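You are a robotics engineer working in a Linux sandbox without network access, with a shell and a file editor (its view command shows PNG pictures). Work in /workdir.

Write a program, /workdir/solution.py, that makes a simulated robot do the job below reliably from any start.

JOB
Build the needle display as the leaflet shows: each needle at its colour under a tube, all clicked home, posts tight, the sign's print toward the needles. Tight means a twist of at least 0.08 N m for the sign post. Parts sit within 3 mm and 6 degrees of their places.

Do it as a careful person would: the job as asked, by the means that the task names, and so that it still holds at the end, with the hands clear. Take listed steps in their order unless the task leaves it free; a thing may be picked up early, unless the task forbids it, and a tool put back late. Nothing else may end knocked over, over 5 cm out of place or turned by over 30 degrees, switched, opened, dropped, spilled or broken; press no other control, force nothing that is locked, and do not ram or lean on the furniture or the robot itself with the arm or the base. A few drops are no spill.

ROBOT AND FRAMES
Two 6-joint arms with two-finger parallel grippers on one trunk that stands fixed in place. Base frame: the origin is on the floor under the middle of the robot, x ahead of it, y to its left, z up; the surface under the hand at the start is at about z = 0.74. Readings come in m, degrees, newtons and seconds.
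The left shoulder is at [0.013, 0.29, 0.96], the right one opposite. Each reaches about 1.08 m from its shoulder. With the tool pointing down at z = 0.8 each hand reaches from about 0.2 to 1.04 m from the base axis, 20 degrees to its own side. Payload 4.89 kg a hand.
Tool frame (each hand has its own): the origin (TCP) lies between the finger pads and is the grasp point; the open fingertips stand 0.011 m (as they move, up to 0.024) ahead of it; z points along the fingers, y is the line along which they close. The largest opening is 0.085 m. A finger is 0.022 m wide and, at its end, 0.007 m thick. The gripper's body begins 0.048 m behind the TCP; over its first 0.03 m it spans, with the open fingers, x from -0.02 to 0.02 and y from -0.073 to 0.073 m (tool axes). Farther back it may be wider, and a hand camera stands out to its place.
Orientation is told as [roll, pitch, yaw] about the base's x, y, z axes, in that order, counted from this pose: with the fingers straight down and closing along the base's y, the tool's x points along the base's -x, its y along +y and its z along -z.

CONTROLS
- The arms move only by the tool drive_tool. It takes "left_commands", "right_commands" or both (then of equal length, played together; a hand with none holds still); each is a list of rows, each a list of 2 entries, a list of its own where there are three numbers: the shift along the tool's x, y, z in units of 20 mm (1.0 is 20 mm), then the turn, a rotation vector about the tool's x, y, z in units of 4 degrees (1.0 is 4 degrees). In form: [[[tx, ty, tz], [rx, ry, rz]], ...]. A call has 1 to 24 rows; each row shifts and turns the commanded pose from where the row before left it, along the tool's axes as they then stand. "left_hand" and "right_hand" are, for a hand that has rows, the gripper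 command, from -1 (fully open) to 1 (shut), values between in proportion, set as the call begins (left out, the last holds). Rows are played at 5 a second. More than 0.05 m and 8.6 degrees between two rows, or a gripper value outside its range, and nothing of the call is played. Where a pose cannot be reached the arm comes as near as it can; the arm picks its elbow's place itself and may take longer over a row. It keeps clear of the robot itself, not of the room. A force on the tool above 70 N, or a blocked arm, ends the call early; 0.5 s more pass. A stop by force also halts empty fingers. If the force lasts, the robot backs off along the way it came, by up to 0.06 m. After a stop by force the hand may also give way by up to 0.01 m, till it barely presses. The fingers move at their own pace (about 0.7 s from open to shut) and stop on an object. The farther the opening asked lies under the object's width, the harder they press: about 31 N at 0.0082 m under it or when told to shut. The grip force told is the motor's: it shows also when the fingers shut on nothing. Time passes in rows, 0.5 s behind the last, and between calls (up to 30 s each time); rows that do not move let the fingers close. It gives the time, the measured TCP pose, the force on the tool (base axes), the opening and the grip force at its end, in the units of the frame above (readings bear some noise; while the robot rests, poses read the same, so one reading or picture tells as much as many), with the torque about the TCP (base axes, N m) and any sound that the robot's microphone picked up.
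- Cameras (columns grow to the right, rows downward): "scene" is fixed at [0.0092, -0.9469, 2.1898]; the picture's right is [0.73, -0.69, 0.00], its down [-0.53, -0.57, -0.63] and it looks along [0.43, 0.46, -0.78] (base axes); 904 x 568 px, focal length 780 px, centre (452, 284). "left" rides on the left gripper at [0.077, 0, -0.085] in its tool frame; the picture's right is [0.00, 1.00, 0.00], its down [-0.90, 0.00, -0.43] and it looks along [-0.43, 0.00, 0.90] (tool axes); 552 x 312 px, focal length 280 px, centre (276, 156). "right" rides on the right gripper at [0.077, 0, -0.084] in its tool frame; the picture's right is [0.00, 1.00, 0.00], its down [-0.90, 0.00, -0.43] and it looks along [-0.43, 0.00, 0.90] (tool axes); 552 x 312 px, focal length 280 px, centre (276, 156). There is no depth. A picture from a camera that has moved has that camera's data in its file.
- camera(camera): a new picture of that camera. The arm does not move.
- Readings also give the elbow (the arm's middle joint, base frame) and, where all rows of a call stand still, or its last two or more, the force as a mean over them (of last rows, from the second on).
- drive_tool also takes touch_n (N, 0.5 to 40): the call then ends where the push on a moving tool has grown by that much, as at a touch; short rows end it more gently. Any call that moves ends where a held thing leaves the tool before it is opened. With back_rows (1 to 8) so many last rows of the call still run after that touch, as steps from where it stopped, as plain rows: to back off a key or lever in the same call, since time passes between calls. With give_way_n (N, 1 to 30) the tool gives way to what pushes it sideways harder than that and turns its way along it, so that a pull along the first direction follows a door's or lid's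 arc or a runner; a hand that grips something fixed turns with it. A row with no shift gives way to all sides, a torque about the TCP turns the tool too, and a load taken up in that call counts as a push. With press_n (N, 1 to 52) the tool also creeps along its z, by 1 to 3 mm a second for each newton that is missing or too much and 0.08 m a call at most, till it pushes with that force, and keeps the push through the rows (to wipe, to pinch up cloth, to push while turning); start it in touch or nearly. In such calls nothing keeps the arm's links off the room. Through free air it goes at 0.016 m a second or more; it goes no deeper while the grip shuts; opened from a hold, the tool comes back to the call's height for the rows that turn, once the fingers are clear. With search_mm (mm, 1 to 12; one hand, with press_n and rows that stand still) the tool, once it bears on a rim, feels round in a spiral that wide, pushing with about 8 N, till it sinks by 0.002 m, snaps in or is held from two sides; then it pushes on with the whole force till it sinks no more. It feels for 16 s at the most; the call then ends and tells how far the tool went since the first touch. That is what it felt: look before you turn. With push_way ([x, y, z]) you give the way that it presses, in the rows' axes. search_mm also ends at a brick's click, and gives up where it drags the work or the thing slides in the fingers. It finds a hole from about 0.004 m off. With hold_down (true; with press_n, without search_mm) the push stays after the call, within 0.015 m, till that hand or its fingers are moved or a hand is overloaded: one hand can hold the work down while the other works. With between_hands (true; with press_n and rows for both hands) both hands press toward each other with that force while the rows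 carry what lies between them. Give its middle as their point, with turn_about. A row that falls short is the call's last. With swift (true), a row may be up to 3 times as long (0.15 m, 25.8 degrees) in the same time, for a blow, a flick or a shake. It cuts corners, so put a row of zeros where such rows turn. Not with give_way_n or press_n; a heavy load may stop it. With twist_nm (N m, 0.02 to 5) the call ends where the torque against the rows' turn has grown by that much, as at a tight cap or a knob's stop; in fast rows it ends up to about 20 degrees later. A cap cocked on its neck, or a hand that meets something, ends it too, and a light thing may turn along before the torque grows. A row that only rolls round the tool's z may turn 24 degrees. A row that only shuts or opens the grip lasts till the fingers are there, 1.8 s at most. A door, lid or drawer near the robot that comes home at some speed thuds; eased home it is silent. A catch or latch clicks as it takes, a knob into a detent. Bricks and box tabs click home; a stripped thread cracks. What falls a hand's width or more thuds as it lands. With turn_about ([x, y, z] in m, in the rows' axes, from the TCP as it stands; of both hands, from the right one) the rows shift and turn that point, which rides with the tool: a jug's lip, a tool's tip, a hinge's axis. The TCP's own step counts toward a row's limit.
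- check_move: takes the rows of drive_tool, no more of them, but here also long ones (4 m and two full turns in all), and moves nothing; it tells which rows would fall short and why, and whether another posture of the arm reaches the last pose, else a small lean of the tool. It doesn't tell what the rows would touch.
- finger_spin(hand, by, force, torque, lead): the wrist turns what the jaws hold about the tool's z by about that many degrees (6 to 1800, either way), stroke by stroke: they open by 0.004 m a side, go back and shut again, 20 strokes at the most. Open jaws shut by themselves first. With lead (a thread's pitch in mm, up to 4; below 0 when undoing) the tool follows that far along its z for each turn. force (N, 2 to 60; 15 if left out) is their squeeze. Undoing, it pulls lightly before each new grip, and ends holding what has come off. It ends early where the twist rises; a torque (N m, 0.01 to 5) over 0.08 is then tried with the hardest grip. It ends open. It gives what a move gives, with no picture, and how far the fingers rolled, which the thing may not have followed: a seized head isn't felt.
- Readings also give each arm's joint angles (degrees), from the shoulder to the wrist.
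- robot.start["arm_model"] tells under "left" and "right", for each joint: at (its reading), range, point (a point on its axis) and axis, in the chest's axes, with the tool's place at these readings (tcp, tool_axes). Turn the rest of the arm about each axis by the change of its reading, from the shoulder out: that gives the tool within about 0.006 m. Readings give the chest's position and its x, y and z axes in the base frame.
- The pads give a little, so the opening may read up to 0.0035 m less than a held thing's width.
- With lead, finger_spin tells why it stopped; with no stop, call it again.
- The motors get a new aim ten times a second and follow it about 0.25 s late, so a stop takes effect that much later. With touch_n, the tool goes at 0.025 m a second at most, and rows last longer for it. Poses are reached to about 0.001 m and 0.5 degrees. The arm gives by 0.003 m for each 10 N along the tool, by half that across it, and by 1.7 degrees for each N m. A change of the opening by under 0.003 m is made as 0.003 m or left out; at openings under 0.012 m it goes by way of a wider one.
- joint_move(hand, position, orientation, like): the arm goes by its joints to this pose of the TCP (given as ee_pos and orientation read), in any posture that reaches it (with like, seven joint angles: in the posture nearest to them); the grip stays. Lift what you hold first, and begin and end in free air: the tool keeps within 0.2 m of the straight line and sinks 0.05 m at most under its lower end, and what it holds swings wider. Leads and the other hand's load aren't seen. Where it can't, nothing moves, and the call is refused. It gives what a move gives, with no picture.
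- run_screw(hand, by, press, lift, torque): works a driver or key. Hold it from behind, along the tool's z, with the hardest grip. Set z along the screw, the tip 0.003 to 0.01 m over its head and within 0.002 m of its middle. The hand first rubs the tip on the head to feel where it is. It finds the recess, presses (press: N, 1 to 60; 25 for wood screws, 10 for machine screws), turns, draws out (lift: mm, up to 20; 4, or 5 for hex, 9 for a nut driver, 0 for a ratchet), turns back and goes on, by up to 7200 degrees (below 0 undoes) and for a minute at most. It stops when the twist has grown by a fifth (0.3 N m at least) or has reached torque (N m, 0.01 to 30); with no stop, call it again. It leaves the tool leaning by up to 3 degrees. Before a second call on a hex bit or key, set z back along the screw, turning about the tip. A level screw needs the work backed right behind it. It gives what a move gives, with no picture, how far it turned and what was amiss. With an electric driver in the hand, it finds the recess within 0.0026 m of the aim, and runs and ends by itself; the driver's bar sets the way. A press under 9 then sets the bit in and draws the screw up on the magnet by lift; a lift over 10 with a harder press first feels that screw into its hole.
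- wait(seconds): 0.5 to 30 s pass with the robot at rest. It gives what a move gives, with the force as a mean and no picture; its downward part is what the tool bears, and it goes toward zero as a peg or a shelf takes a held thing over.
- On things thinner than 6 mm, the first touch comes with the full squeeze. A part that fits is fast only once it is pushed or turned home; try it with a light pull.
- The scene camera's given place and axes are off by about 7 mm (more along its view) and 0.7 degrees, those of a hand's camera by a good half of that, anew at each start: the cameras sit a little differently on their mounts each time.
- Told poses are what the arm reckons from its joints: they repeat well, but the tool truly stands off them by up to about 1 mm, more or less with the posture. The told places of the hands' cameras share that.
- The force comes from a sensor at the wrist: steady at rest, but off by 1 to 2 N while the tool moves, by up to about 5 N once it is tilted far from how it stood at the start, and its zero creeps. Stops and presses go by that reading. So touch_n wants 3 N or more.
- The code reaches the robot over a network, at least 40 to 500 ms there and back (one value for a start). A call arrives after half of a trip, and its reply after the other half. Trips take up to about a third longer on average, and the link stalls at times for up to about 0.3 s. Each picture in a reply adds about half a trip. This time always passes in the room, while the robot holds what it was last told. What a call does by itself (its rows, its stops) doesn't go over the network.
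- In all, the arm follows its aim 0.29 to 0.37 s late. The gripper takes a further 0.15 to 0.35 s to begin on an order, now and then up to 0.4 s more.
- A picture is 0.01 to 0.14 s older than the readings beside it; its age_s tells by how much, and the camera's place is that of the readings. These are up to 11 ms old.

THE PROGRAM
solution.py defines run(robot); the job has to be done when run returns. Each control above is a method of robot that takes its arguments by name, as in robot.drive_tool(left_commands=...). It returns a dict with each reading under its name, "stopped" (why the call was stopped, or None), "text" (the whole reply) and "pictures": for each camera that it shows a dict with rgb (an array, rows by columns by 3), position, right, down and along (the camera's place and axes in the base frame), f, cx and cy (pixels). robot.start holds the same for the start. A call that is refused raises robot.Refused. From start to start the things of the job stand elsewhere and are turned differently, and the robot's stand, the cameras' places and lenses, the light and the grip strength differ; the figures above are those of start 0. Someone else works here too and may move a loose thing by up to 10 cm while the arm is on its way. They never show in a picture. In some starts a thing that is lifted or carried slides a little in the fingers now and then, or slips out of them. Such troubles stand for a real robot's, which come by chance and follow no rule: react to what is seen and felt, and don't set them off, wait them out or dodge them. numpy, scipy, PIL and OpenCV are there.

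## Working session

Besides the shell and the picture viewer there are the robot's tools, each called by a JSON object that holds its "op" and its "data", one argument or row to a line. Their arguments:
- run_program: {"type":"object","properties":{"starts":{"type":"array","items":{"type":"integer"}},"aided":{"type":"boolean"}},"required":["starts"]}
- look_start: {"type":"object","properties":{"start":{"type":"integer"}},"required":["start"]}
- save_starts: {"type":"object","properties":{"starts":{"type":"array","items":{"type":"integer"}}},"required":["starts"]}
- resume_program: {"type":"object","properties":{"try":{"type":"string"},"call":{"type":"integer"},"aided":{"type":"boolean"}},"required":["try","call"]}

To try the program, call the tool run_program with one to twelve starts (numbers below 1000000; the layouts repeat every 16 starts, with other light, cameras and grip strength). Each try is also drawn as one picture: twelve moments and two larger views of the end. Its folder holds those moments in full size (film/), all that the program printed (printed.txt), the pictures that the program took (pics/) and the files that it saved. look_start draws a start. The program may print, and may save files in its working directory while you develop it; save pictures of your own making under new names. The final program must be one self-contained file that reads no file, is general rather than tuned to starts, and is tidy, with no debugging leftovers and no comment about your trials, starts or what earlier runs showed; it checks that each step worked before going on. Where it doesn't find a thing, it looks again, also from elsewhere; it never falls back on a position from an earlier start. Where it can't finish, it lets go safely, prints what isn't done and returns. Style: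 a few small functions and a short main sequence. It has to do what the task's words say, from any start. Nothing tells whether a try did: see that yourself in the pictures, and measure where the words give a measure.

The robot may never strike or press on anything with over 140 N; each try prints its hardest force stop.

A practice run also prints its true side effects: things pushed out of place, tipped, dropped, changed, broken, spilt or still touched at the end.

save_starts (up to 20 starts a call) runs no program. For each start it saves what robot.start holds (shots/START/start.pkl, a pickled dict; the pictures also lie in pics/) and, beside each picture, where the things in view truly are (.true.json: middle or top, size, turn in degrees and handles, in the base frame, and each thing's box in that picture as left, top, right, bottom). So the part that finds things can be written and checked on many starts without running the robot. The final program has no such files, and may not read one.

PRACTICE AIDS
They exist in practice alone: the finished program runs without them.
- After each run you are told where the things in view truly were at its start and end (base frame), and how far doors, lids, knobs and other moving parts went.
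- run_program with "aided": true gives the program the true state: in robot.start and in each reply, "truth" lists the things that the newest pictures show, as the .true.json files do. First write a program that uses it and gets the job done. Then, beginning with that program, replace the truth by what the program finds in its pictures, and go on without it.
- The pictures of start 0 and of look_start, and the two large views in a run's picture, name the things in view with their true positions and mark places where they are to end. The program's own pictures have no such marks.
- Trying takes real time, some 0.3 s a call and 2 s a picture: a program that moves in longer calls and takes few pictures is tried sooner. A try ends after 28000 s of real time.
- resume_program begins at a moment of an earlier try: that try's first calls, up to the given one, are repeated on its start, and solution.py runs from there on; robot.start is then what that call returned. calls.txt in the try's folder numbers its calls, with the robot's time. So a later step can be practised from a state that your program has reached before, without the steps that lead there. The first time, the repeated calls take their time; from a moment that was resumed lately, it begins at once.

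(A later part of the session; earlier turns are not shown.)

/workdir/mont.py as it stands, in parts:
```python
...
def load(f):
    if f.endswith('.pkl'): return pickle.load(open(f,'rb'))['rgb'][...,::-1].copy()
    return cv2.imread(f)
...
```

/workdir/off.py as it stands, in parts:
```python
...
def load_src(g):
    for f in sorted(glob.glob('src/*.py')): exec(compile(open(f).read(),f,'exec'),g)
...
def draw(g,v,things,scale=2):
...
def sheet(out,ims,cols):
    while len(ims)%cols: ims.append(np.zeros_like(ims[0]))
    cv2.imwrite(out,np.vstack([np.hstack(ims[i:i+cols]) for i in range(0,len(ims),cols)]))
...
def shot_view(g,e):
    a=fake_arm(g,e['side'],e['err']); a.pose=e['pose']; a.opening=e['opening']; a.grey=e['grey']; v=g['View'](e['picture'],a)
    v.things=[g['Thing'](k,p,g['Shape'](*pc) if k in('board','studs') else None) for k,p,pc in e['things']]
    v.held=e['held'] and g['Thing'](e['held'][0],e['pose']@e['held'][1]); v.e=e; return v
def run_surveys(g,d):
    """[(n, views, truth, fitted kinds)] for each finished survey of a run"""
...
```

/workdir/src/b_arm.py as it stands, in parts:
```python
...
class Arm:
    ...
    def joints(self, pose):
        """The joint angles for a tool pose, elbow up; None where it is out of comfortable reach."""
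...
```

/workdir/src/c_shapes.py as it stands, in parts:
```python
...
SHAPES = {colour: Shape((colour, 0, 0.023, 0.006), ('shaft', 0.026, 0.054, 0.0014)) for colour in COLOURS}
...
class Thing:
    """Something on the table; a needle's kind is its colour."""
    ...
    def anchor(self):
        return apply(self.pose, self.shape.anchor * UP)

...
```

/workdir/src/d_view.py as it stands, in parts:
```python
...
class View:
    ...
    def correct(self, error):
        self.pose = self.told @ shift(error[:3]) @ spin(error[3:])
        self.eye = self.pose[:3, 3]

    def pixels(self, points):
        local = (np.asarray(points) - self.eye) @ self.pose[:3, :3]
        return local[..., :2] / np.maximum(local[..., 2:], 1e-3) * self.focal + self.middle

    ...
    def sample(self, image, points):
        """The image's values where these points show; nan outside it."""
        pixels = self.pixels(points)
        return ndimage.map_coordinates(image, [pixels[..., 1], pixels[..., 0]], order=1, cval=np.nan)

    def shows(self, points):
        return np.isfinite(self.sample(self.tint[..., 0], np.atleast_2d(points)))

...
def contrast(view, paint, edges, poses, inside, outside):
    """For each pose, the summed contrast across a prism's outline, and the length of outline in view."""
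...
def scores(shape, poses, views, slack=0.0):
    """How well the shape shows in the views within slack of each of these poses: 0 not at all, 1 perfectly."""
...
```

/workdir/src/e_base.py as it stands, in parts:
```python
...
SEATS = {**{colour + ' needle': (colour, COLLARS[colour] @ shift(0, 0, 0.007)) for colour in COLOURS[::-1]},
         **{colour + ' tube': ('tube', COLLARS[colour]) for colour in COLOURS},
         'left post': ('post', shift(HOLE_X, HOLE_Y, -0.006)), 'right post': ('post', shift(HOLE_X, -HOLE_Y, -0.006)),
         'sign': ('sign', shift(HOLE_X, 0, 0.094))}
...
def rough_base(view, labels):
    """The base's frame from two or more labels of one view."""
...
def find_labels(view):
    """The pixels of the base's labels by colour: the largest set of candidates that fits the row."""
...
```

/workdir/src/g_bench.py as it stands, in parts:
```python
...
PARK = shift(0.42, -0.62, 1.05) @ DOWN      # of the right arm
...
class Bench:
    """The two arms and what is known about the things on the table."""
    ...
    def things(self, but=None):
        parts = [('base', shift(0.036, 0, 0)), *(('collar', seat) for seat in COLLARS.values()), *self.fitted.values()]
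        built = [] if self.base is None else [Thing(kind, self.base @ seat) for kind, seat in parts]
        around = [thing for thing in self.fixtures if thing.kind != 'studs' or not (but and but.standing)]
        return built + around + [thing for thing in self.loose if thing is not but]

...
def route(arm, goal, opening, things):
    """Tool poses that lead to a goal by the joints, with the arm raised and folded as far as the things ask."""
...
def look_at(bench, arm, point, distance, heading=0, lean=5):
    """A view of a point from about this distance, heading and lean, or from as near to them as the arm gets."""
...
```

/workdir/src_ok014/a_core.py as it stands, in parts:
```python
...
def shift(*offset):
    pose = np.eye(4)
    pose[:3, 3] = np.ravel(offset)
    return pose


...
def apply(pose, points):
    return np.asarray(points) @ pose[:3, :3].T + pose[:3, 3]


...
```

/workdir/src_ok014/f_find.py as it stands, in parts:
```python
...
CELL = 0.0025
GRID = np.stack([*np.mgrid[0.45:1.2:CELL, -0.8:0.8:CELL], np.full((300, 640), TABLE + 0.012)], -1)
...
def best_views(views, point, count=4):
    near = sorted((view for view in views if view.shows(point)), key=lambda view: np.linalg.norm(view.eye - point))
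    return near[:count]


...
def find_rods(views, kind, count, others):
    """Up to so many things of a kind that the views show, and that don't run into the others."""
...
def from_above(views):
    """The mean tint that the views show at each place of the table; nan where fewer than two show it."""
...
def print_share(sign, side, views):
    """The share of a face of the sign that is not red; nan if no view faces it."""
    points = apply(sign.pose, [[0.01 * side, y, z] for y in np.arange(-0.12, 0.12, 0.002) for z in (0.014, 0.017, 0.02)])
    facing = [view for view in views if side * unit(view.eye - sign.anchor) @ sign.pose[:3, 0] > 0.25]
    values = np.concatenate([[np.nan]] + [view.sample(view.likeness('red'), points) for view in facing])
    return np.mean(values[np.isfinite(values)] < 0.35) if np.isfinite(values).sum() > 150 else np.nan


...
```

```bash
cd /workdir && export OMP_NUM_THREADS=1 && cat > v4.py <<'EOF'
from off import *
G=globals(); load_src(G)
def parts(r,V):
    o=[]
    for paint,edges in r.shape.rims:
        if paint:
            t,l=np.sum([contrast(v,paint,edges,r.pose[None],0,0) for v in V],0); o.append('%.2f/%d'%(t[0]/(l[0]+20),l[0]))
    return ' '.join(o)
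ims=[]
for d,kind,ns in (('015_start34','blue',(248,390)),('015_start45','white',(243,297,343,481))):
    for n,E,T,after in run_surveys(G,'runs/'+d):
        if n not in ns: continue
        V=[shot_view(G,e) for e in E]; others=[t for t in shot_view(G,after).things if t.kind!=kind]
        r=find_rods(V,kind,1,others)[0]; B=best_views(V,r.anchor); print(n,parts(r,B),r.anchor.round(3),r.pose[:3,2].round(2))
        for v in B:
            u=v.pixels(r.anchor); im=draw(G,v,[r],3); ims.append(cv2.getRectSubPix(im,(360,220),tuple(u*3)))
        ims+=[np.zeros_like(ims[0])]*(4-len(B))
sheet('view/a.png',ims,4)
EOF
python3 v4.py
```

```text
248 0.71/182 0.08/118 [0.906 0.287 0.748] [-0.88 -0.29  0.38]
390 0.60/217 -0.01/180 [0.908 0.287 0.746] [-0.8 -0.6  0. ]
243 0.64/288 0.16/227 [0.808 0.12  0.773] [-0.09 -0.99 -0.12]
297 0.19/204 0.26/140 [1.032 0.116 0.79 ] [ 0.19 -0.98 -0.03]
343 0.36/200 0.27/132 [0.919 0.235 0.746] [ 0.93 -0.38  0.  ]
481 0.54/243 0.33/188 [0.811 0.119 0.771] [ 0.25 -0.97  0.  ]
```

View /workdir/view/a.png

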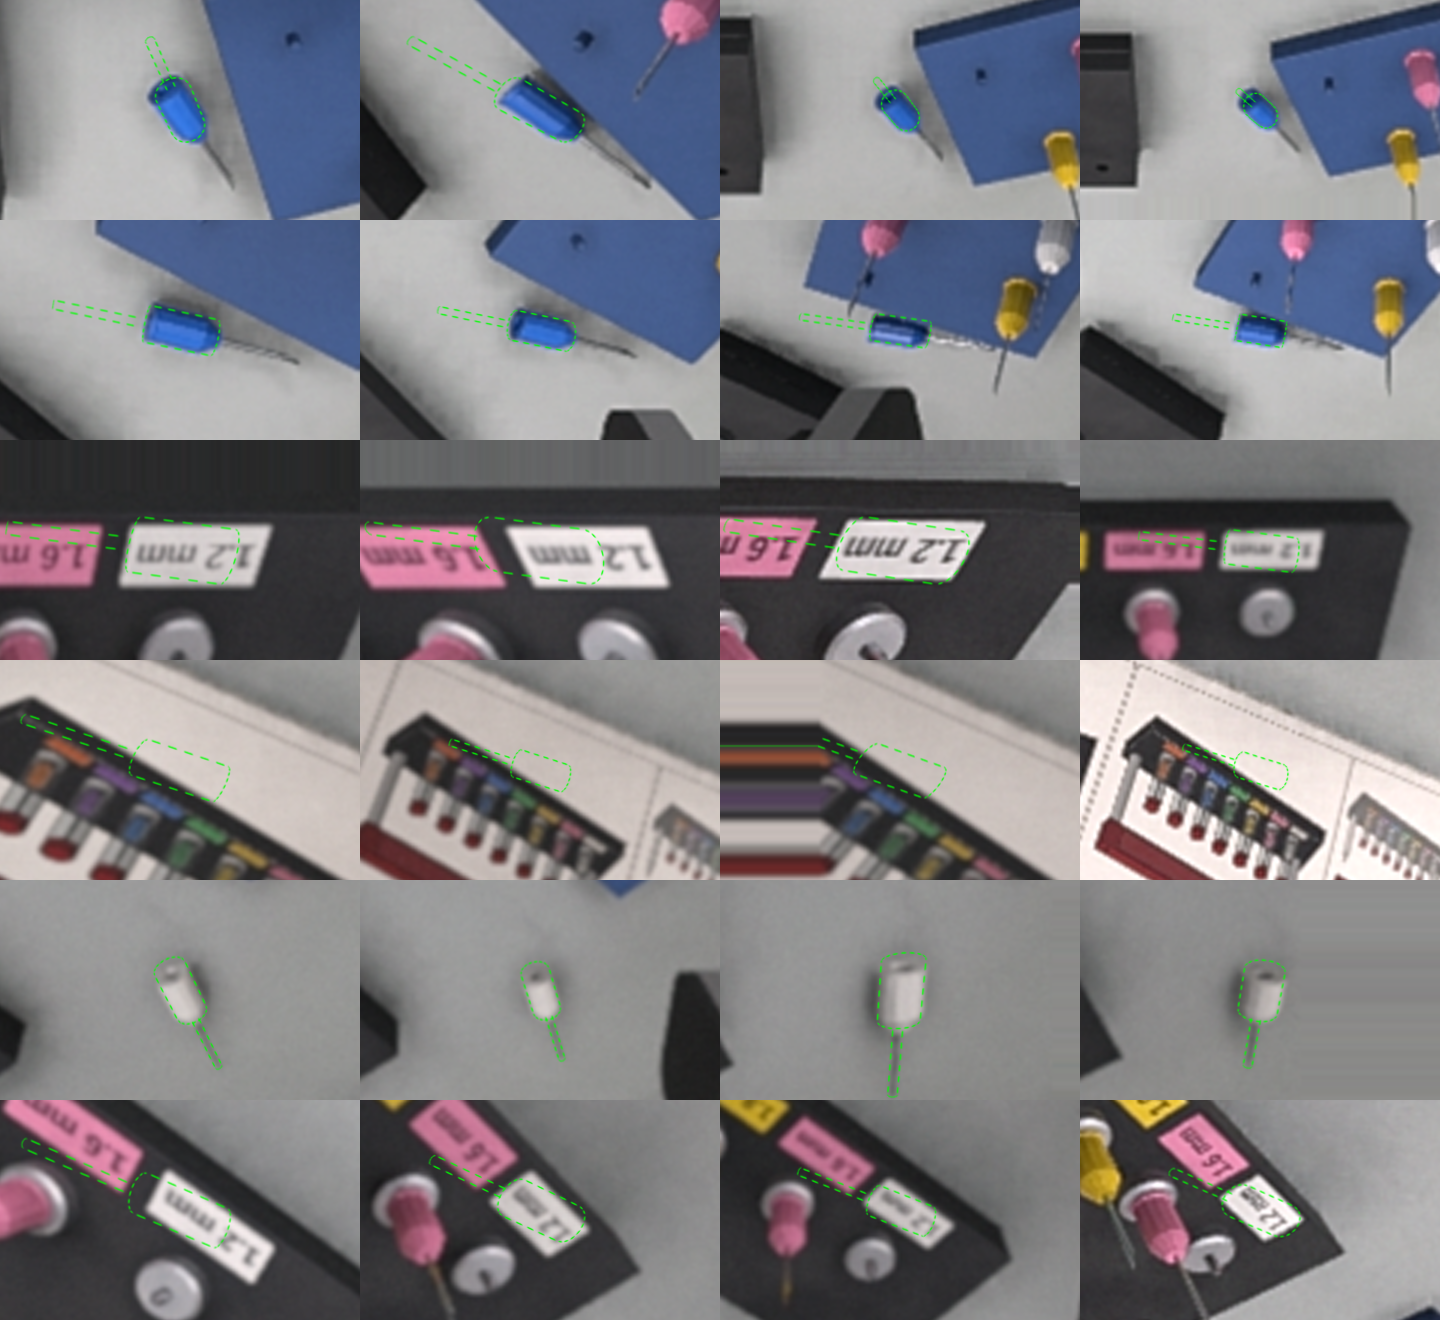

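```bash
cd /workdir && export OMP_NUM_THREADS=1 && grep -n "^#65[0-9]\|   #65[0-9]" runs/015_start40/log.txt | cut -c1-200; sed -n '650,657p' runs/015_start40/calls.txt | cut -c1-260; cat > v5.py <<'EOF'
from off import *
G=globals(); load_src(G)
np.set_printoptions(precision=3,suppress=True)
ims=[]
for d in ('015_start40','015_start34'):
    n,E,T,after=run_surveys(G,'runs/'+d)[0]
    V=[shot_view(G,e) for e in E]; plan=from_above(V)
    im=np.zeros(GRID.shape); cnt=np.zeros(GRID.shape[:2])
    for v in V:
        near=np.linalg.norm(GRID-v.eye,axis=-1)<.55
        c=np.stack([v.sample(v.rgb[...,k],GRID) for k in range(3)],-1); ok=near&v.shows(GRID.reshape(-1,3)).reshape(near.shape)
        im[ok]+=c[ok]; cnt+=ok
    im=np.clip(im/cnt.clip(1)[...,None]*170,0,255); im[cnt<2]*=.4
    im=np.ascontiguousarray(np.uint8(im)[...,::-1])
    for t in shot_view(G,after).things:
        for p in apply(t.pose,t.shape.points):
            if p[2]<.8: cv2.circle(im,(int((p[1]+.8)/CELL),int((p[0]-.45)/CELL)),0,(0,255,0))
    ims.append(cv2.resize(im[::-1,::-1],None,fx=2,fy=2))
sheet('view/a.png',ims,1)
S=pickle.load(open('runs/015_start40/shots.pkl','rb'))
class Rb: start=pickle.load(open('shots/8/start.pkl','rb'))
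b=Bench(Rb)
for e in S:
    if 645<e['n']<660: print(e['n'],e['side'],e['pose'][:3,3],b.arms[e['side']=='right'].joints(e['pose']))
EOF
python3 v5.py
```

```text
262:   #650 r t1622 ('grip', 0.025800000000000003) off [0.0,0.0,0.0] 0.0deg F [0.3,-0.7,0.1] T [0.07,0.01,0.09] gap 25.3 
266:   #656 l t1642 ('grip', 0.031) off [-0.1,-0.2,0.1] 0.0deg F [1.0,-1.2,-1.3] T [0.16,-0.02,0.07] gap 30.7 
267:   #657 l t1643 {'touch_n': 15} off [0.0,0.0,0.0] 0.0deg F [1.0,-1.3,-1.3] T [0.17,-0.02,0.08] gap 30.7 
268:   #658 r t1645 ('grip', 0.0313) off [0.2,0.1,-0.8] 0.0deg F [0.9,-0.6,-0.8] T [0.12,0.14,0.0] gap 31.7 
269:   #659 r t1646 {'touch_n': 15} off [0.0,0.0,0.0] 0.0deg F [0.9,-0.9,-0.6] T [0.15,0.14,0.0] gap 31.7 
650 1622.5 s drive_tool
651 1624.0 s drive_tool
652 1630.0 s drive_tool
653 1633.0 s drive_tool
654 1638.9 s drive_tool
655 1640.5 s drive_tool
656 1642.1 s drive_tool
657 1643.2 s drive_tool
```

View /workdir/view/a.png

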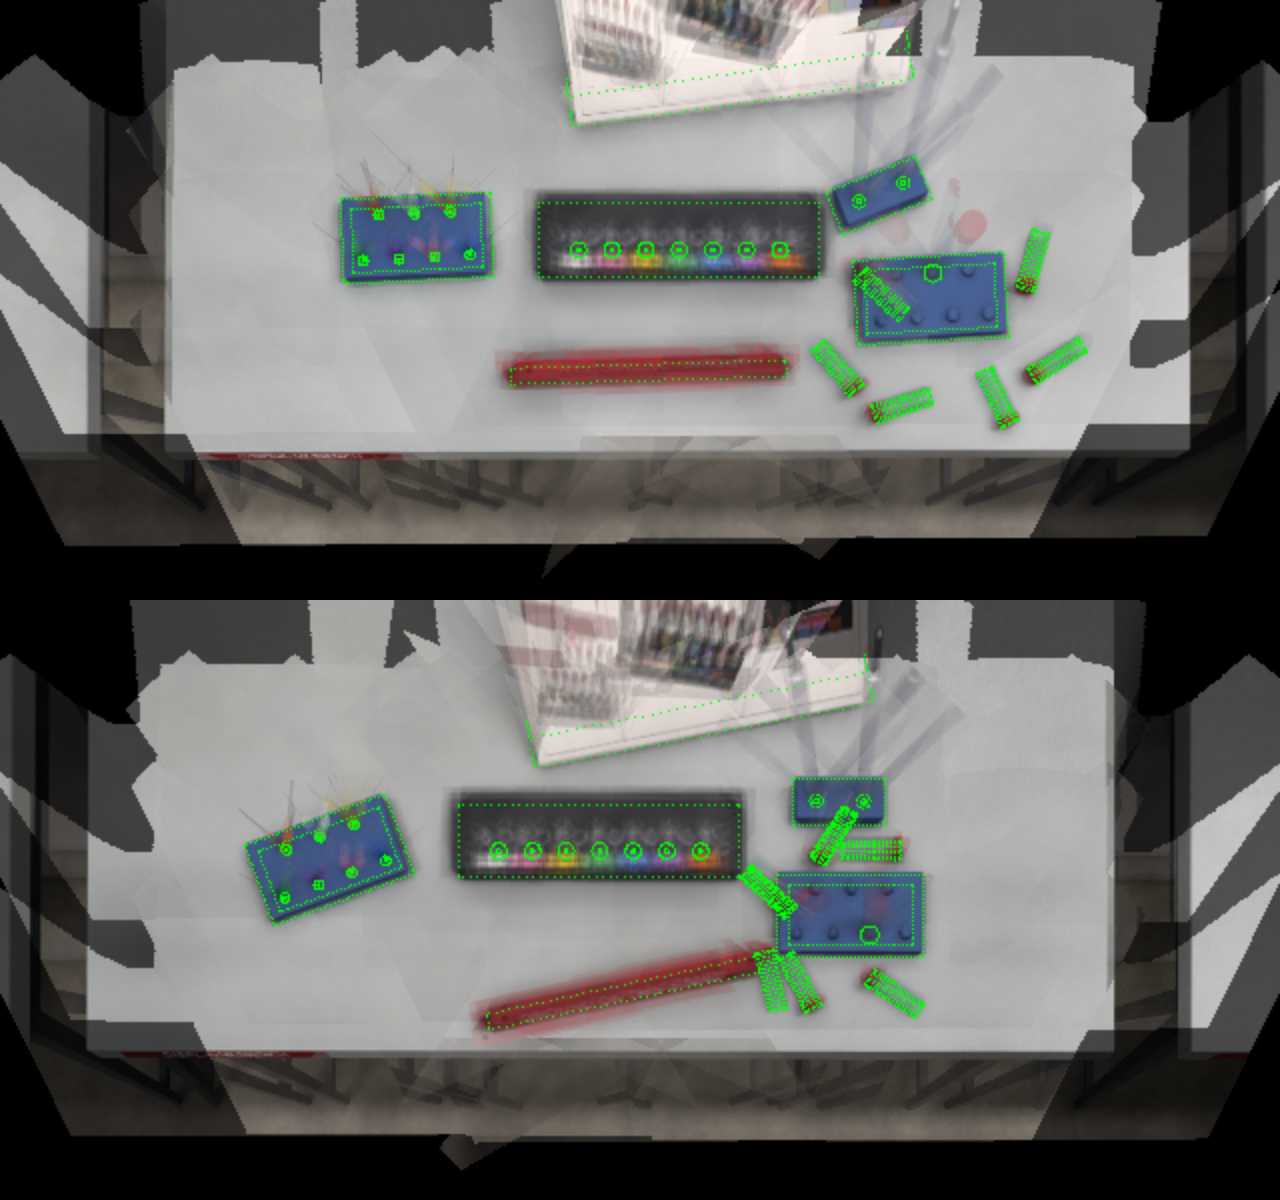

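```bash
cd /workdir && export OMP_NUM_THREADS=1 && cat > v6.py <<'EOF'
from off import *
G=globals(); load_src(G)
np.set_printoptions(precision=3,suppress=True,linewidth=150)
S=pickle.load(open('runs/015_start40/shots.pkl','rb'))
class Rb: start=pickle.load(open('shots/8/start.pkl','rb'))
b=Bench(Rb)
e=[e for e in S if e['n']>655][0]; T=shot_view(G,e).things
b.base=T[0].pose@shift(-.036,0,0); b.fitted=dict(SEATS); b.fixtures=[t for t in T if t.kind in('leaflet','board')]
a=b.arms[0]; a.pose=a.mirror@PARK@a.mirror; a.angles=a.joints(a.pose); a.opening=.025
def trav(bench,arm,goal,opening=None):
    print('goal',goal[:3,3],arm.joints(goal)); R=route(arm,goal,arm.opening,bench.things())
    for p in R[::3]: print(p[:3,3],arm.joints(p))
G['travel']=trav; a.look=lambda:None
look_at(b,a,apply(b.base,[.03,.08,.05]),.26,-20,35)
print([(e['n'],e['side'],e['pose'][:3,3]) for e in S if e['n']>655][:12])
EOF
python3 v6.py; sed -n 263,265p runs/015_start40/log.txt; ls runs/015_start40 runs/015_start40/pics | head -20
```

```text
goal [0.802 0.064 0.946] [ 15.48   37.557  84.82  157.293  87.409  -3.705]
[0.422 0.62  1.05 ] [-47.828 -12.581 114.801 102.339  89.991 -47.893]
[0.45  0.616 1.05 ] [-44.665 -10.075 113.303 105.085  89.862 -45.685]
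[0.51  0.6   1.049] [-38.078  -4.858 110.183 110.803  89.594 -41.088]
[0.593 0.557 1.042] [-28.862   2.44  105.819 118.803  89.218 -34.655]
[0.682 0.477 1.029] [-18.129  10.941 100.736 128.12   88.78  -27.163]
[0.755 0.365 1.008] [ -7.172  19.617  95.548 137.63   88.333 -19.516]
[0.795 0.243 0.984] [  2.685  27.424  90.879 146.187  87.931 -12.636]
[0.806 0.139 0.963] [ 10.255  33.419  87.295 152.758  87.622  -7.352]
[0.804 0.076 0.949] [ 14.624  36.879  85.226 156.55   87.444  -4.303]
[(664, 'right', array([ 0.612, -0.503,  0.949])), (666, 'right', array([ 0.611, -0.284,  0.948])), (668, 'right', array([ 0.612, -0.064,  0.947])), (670, 'right', array([ 0.751, -0.064,  0.948])), (672, 'right', array([ 0.752, -0.284,  0.948])), (674, 'right', array([ 0.752, -0.504,  0.948])), (676, 'right', array([ 0.852, -0.537,  0.931])), (678, 'right', array([ 0.851, -0.317,  0.931])), (680, 'right', array([ 0.851, -0.098,  0.93 ])), (685, 'left', array([0.612, 0.457, 0.948])), (687, 'left', array([0.613, 0.236, 0.947])), (689, 'left', array([0.611, 0.016, 0.947]))]
  !! #655 travel the arm did not get through: None
  !! #655 look_at the arm did not get through: None
  !! #655 inspect the arm did not get through: None
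runs/015_start40:
calls.txt
film
film.png
log.txt
pics
printed.txt
shots.pkl
solution.py

runs/015_start40/pics:
000_left.json
000_left.png
000_right.json
000_right.png
000_scene.json
000_scene.png
005_right.json
005_right.png
008_right.json
```

```bash
cd /workdir && export OMP_NUM_THREADS=1 && cat > v7.py <<'EOF'
from off import *
G=globals(); load_src(G)
for s,lo,hi in ((32,215,230),(32,600,700),(40,210,227),(45,605,622),(45,1030,1100)):
    S=pickle.load(open(f'runs/015_start{s}/shots.pkl','rb'))
    V=[shot_view(G,e) for e in S if lo<e['n']<hi][-4:]
    for name,W in (('L',V[:2]),('R',V[2:])):
        v=max(W,key=lambda v:len(find_labels(v))); base=rough_base(v,find_labels(v))
        for slack in (.002,):
            print(s,lo,name,len(find_labels(v)),' '.join('%s%3.0f'%(k[:2],100*scores(SHAPES[k],[base@p],W,slack)[0]) for k,p in SEATS.values()),'print %.2f'%print_share(Thing('sign',base@SEATS['sign'][1]),-1,W))
    if lo<700 and s!=32: continue
# empty seats
S=pickle.load(open(f'runs/015_start32/shots.pkl','rb'))
for W in ([shot_view(G,e) for e in S if e['n'] in(24,)],[shot_view(G,e) for e in S if e['n'] in (51,)]):
    v=W[0]; v.correct([e['err'] for e in S if e['side']==v.e['side']][-1]); base=rough_base(v,find_labels(v))
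    print('empty',' '.join('%s%3.0f'%(k[:2],100*scores(SHAPES[k],[base@p],W,.002)[0]) for k,p in SEATS.values()))
EOF
python3 v7.py
```

```text
32 215 L 7 or 50 pu 55 bl 60 gr 63 ye 62 pi 63 wh 49 tu  1 tu -1 tu -5 tu  6 tu  2 tu -5 tu-11 po  2 po  1 si  2 print 0.88
32 215 R 7 or 54 pu 58 bl 55 gr 54 ye 50 pi 50 wh 36 tu -0 tu -2 tu -1 tu  6 tu  2 tu -3 tu -6 po -1 po  2 si  1 print 0.76
32 600 L 7 or 27 pu 27 bl 23 gr 28 ye 28 pi 39 wh 20 tu 54 tu 49 tu 46 tu 53 tu 44 tu 47 tu 55 po 16 po 15 si 76 print 0.60
32 600 R 7 or 22 pu 18 bl 20 gr 22 ye 24 pi 33 wh 13 tu 55 tu 53 tu 45 tu 48 tu 49 tu 48 tu 50 po  5 po 14 si 79 print 0.65
40 210 L 7 or 43 pu 61 bl 59 gr 61 ye 58 pi 59 wh 40 tu -4 tu -8 tu -2 tu  5 tu  1 tu -3 tu -1 po  0 po  4 si  2 print 1.00
40 210 R 7 or 52 pu 55 bl 53 gr 58 ye 56 pi 57 wh 37 tu -1 tu -4 tu -5 tu  7 tu  0 tu -3 tu -6 po -1 po -0 si  4 print 1.00
45 605 L 6 or 42 pu 54 bl 55 gr 58 ye 55 pi 56 wh 41 tu -1 tu -7 tu -3 tu  8 tu -0 tu -5 tu -7 po  7 po -5 si -3 print 1.00
45 605 R 7 or 57 pu 54 bl 60 gr 60 ye 55 pi 59 wh 39 tu -0 tu -2 tu -4 tu  6 tu  1 tu -0 tu -4 po -2 po  1 si  1 print 1.00
45 1030 L 6 or 22 pu 24 bl 19 gr 22 ye 25 pi 32 wh 17 tu 47 tu 43 tu 51 tu 52 tu 46 tu 45 tu 49 po 15 po 12 si 65 print 0.66
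45 1030 R 7 or 22 pu 23 bl 16 gr 17 ye 26 pi 32 wh 16 tu 57 tu 54 tu 53 tu 51 tu 52 tu 48 tu 52 po 11 po 17 si 76 print 0.58
empty or -1 pu  1 bl  1 gr  1 ye  6 pi  3 wh -7 tu -1 tu -3 tu  0 tu  5 tu  3 tu -2 tu -2 po -0 po -5 si-50
empty or  0 pu -1 bl -2 gr  1 ye  4 pi -1 wh  1 tu  1 tu -3 tu -1 tu  3 tu  0 tu  2 tu -8 po -3 po -4 si-18
```

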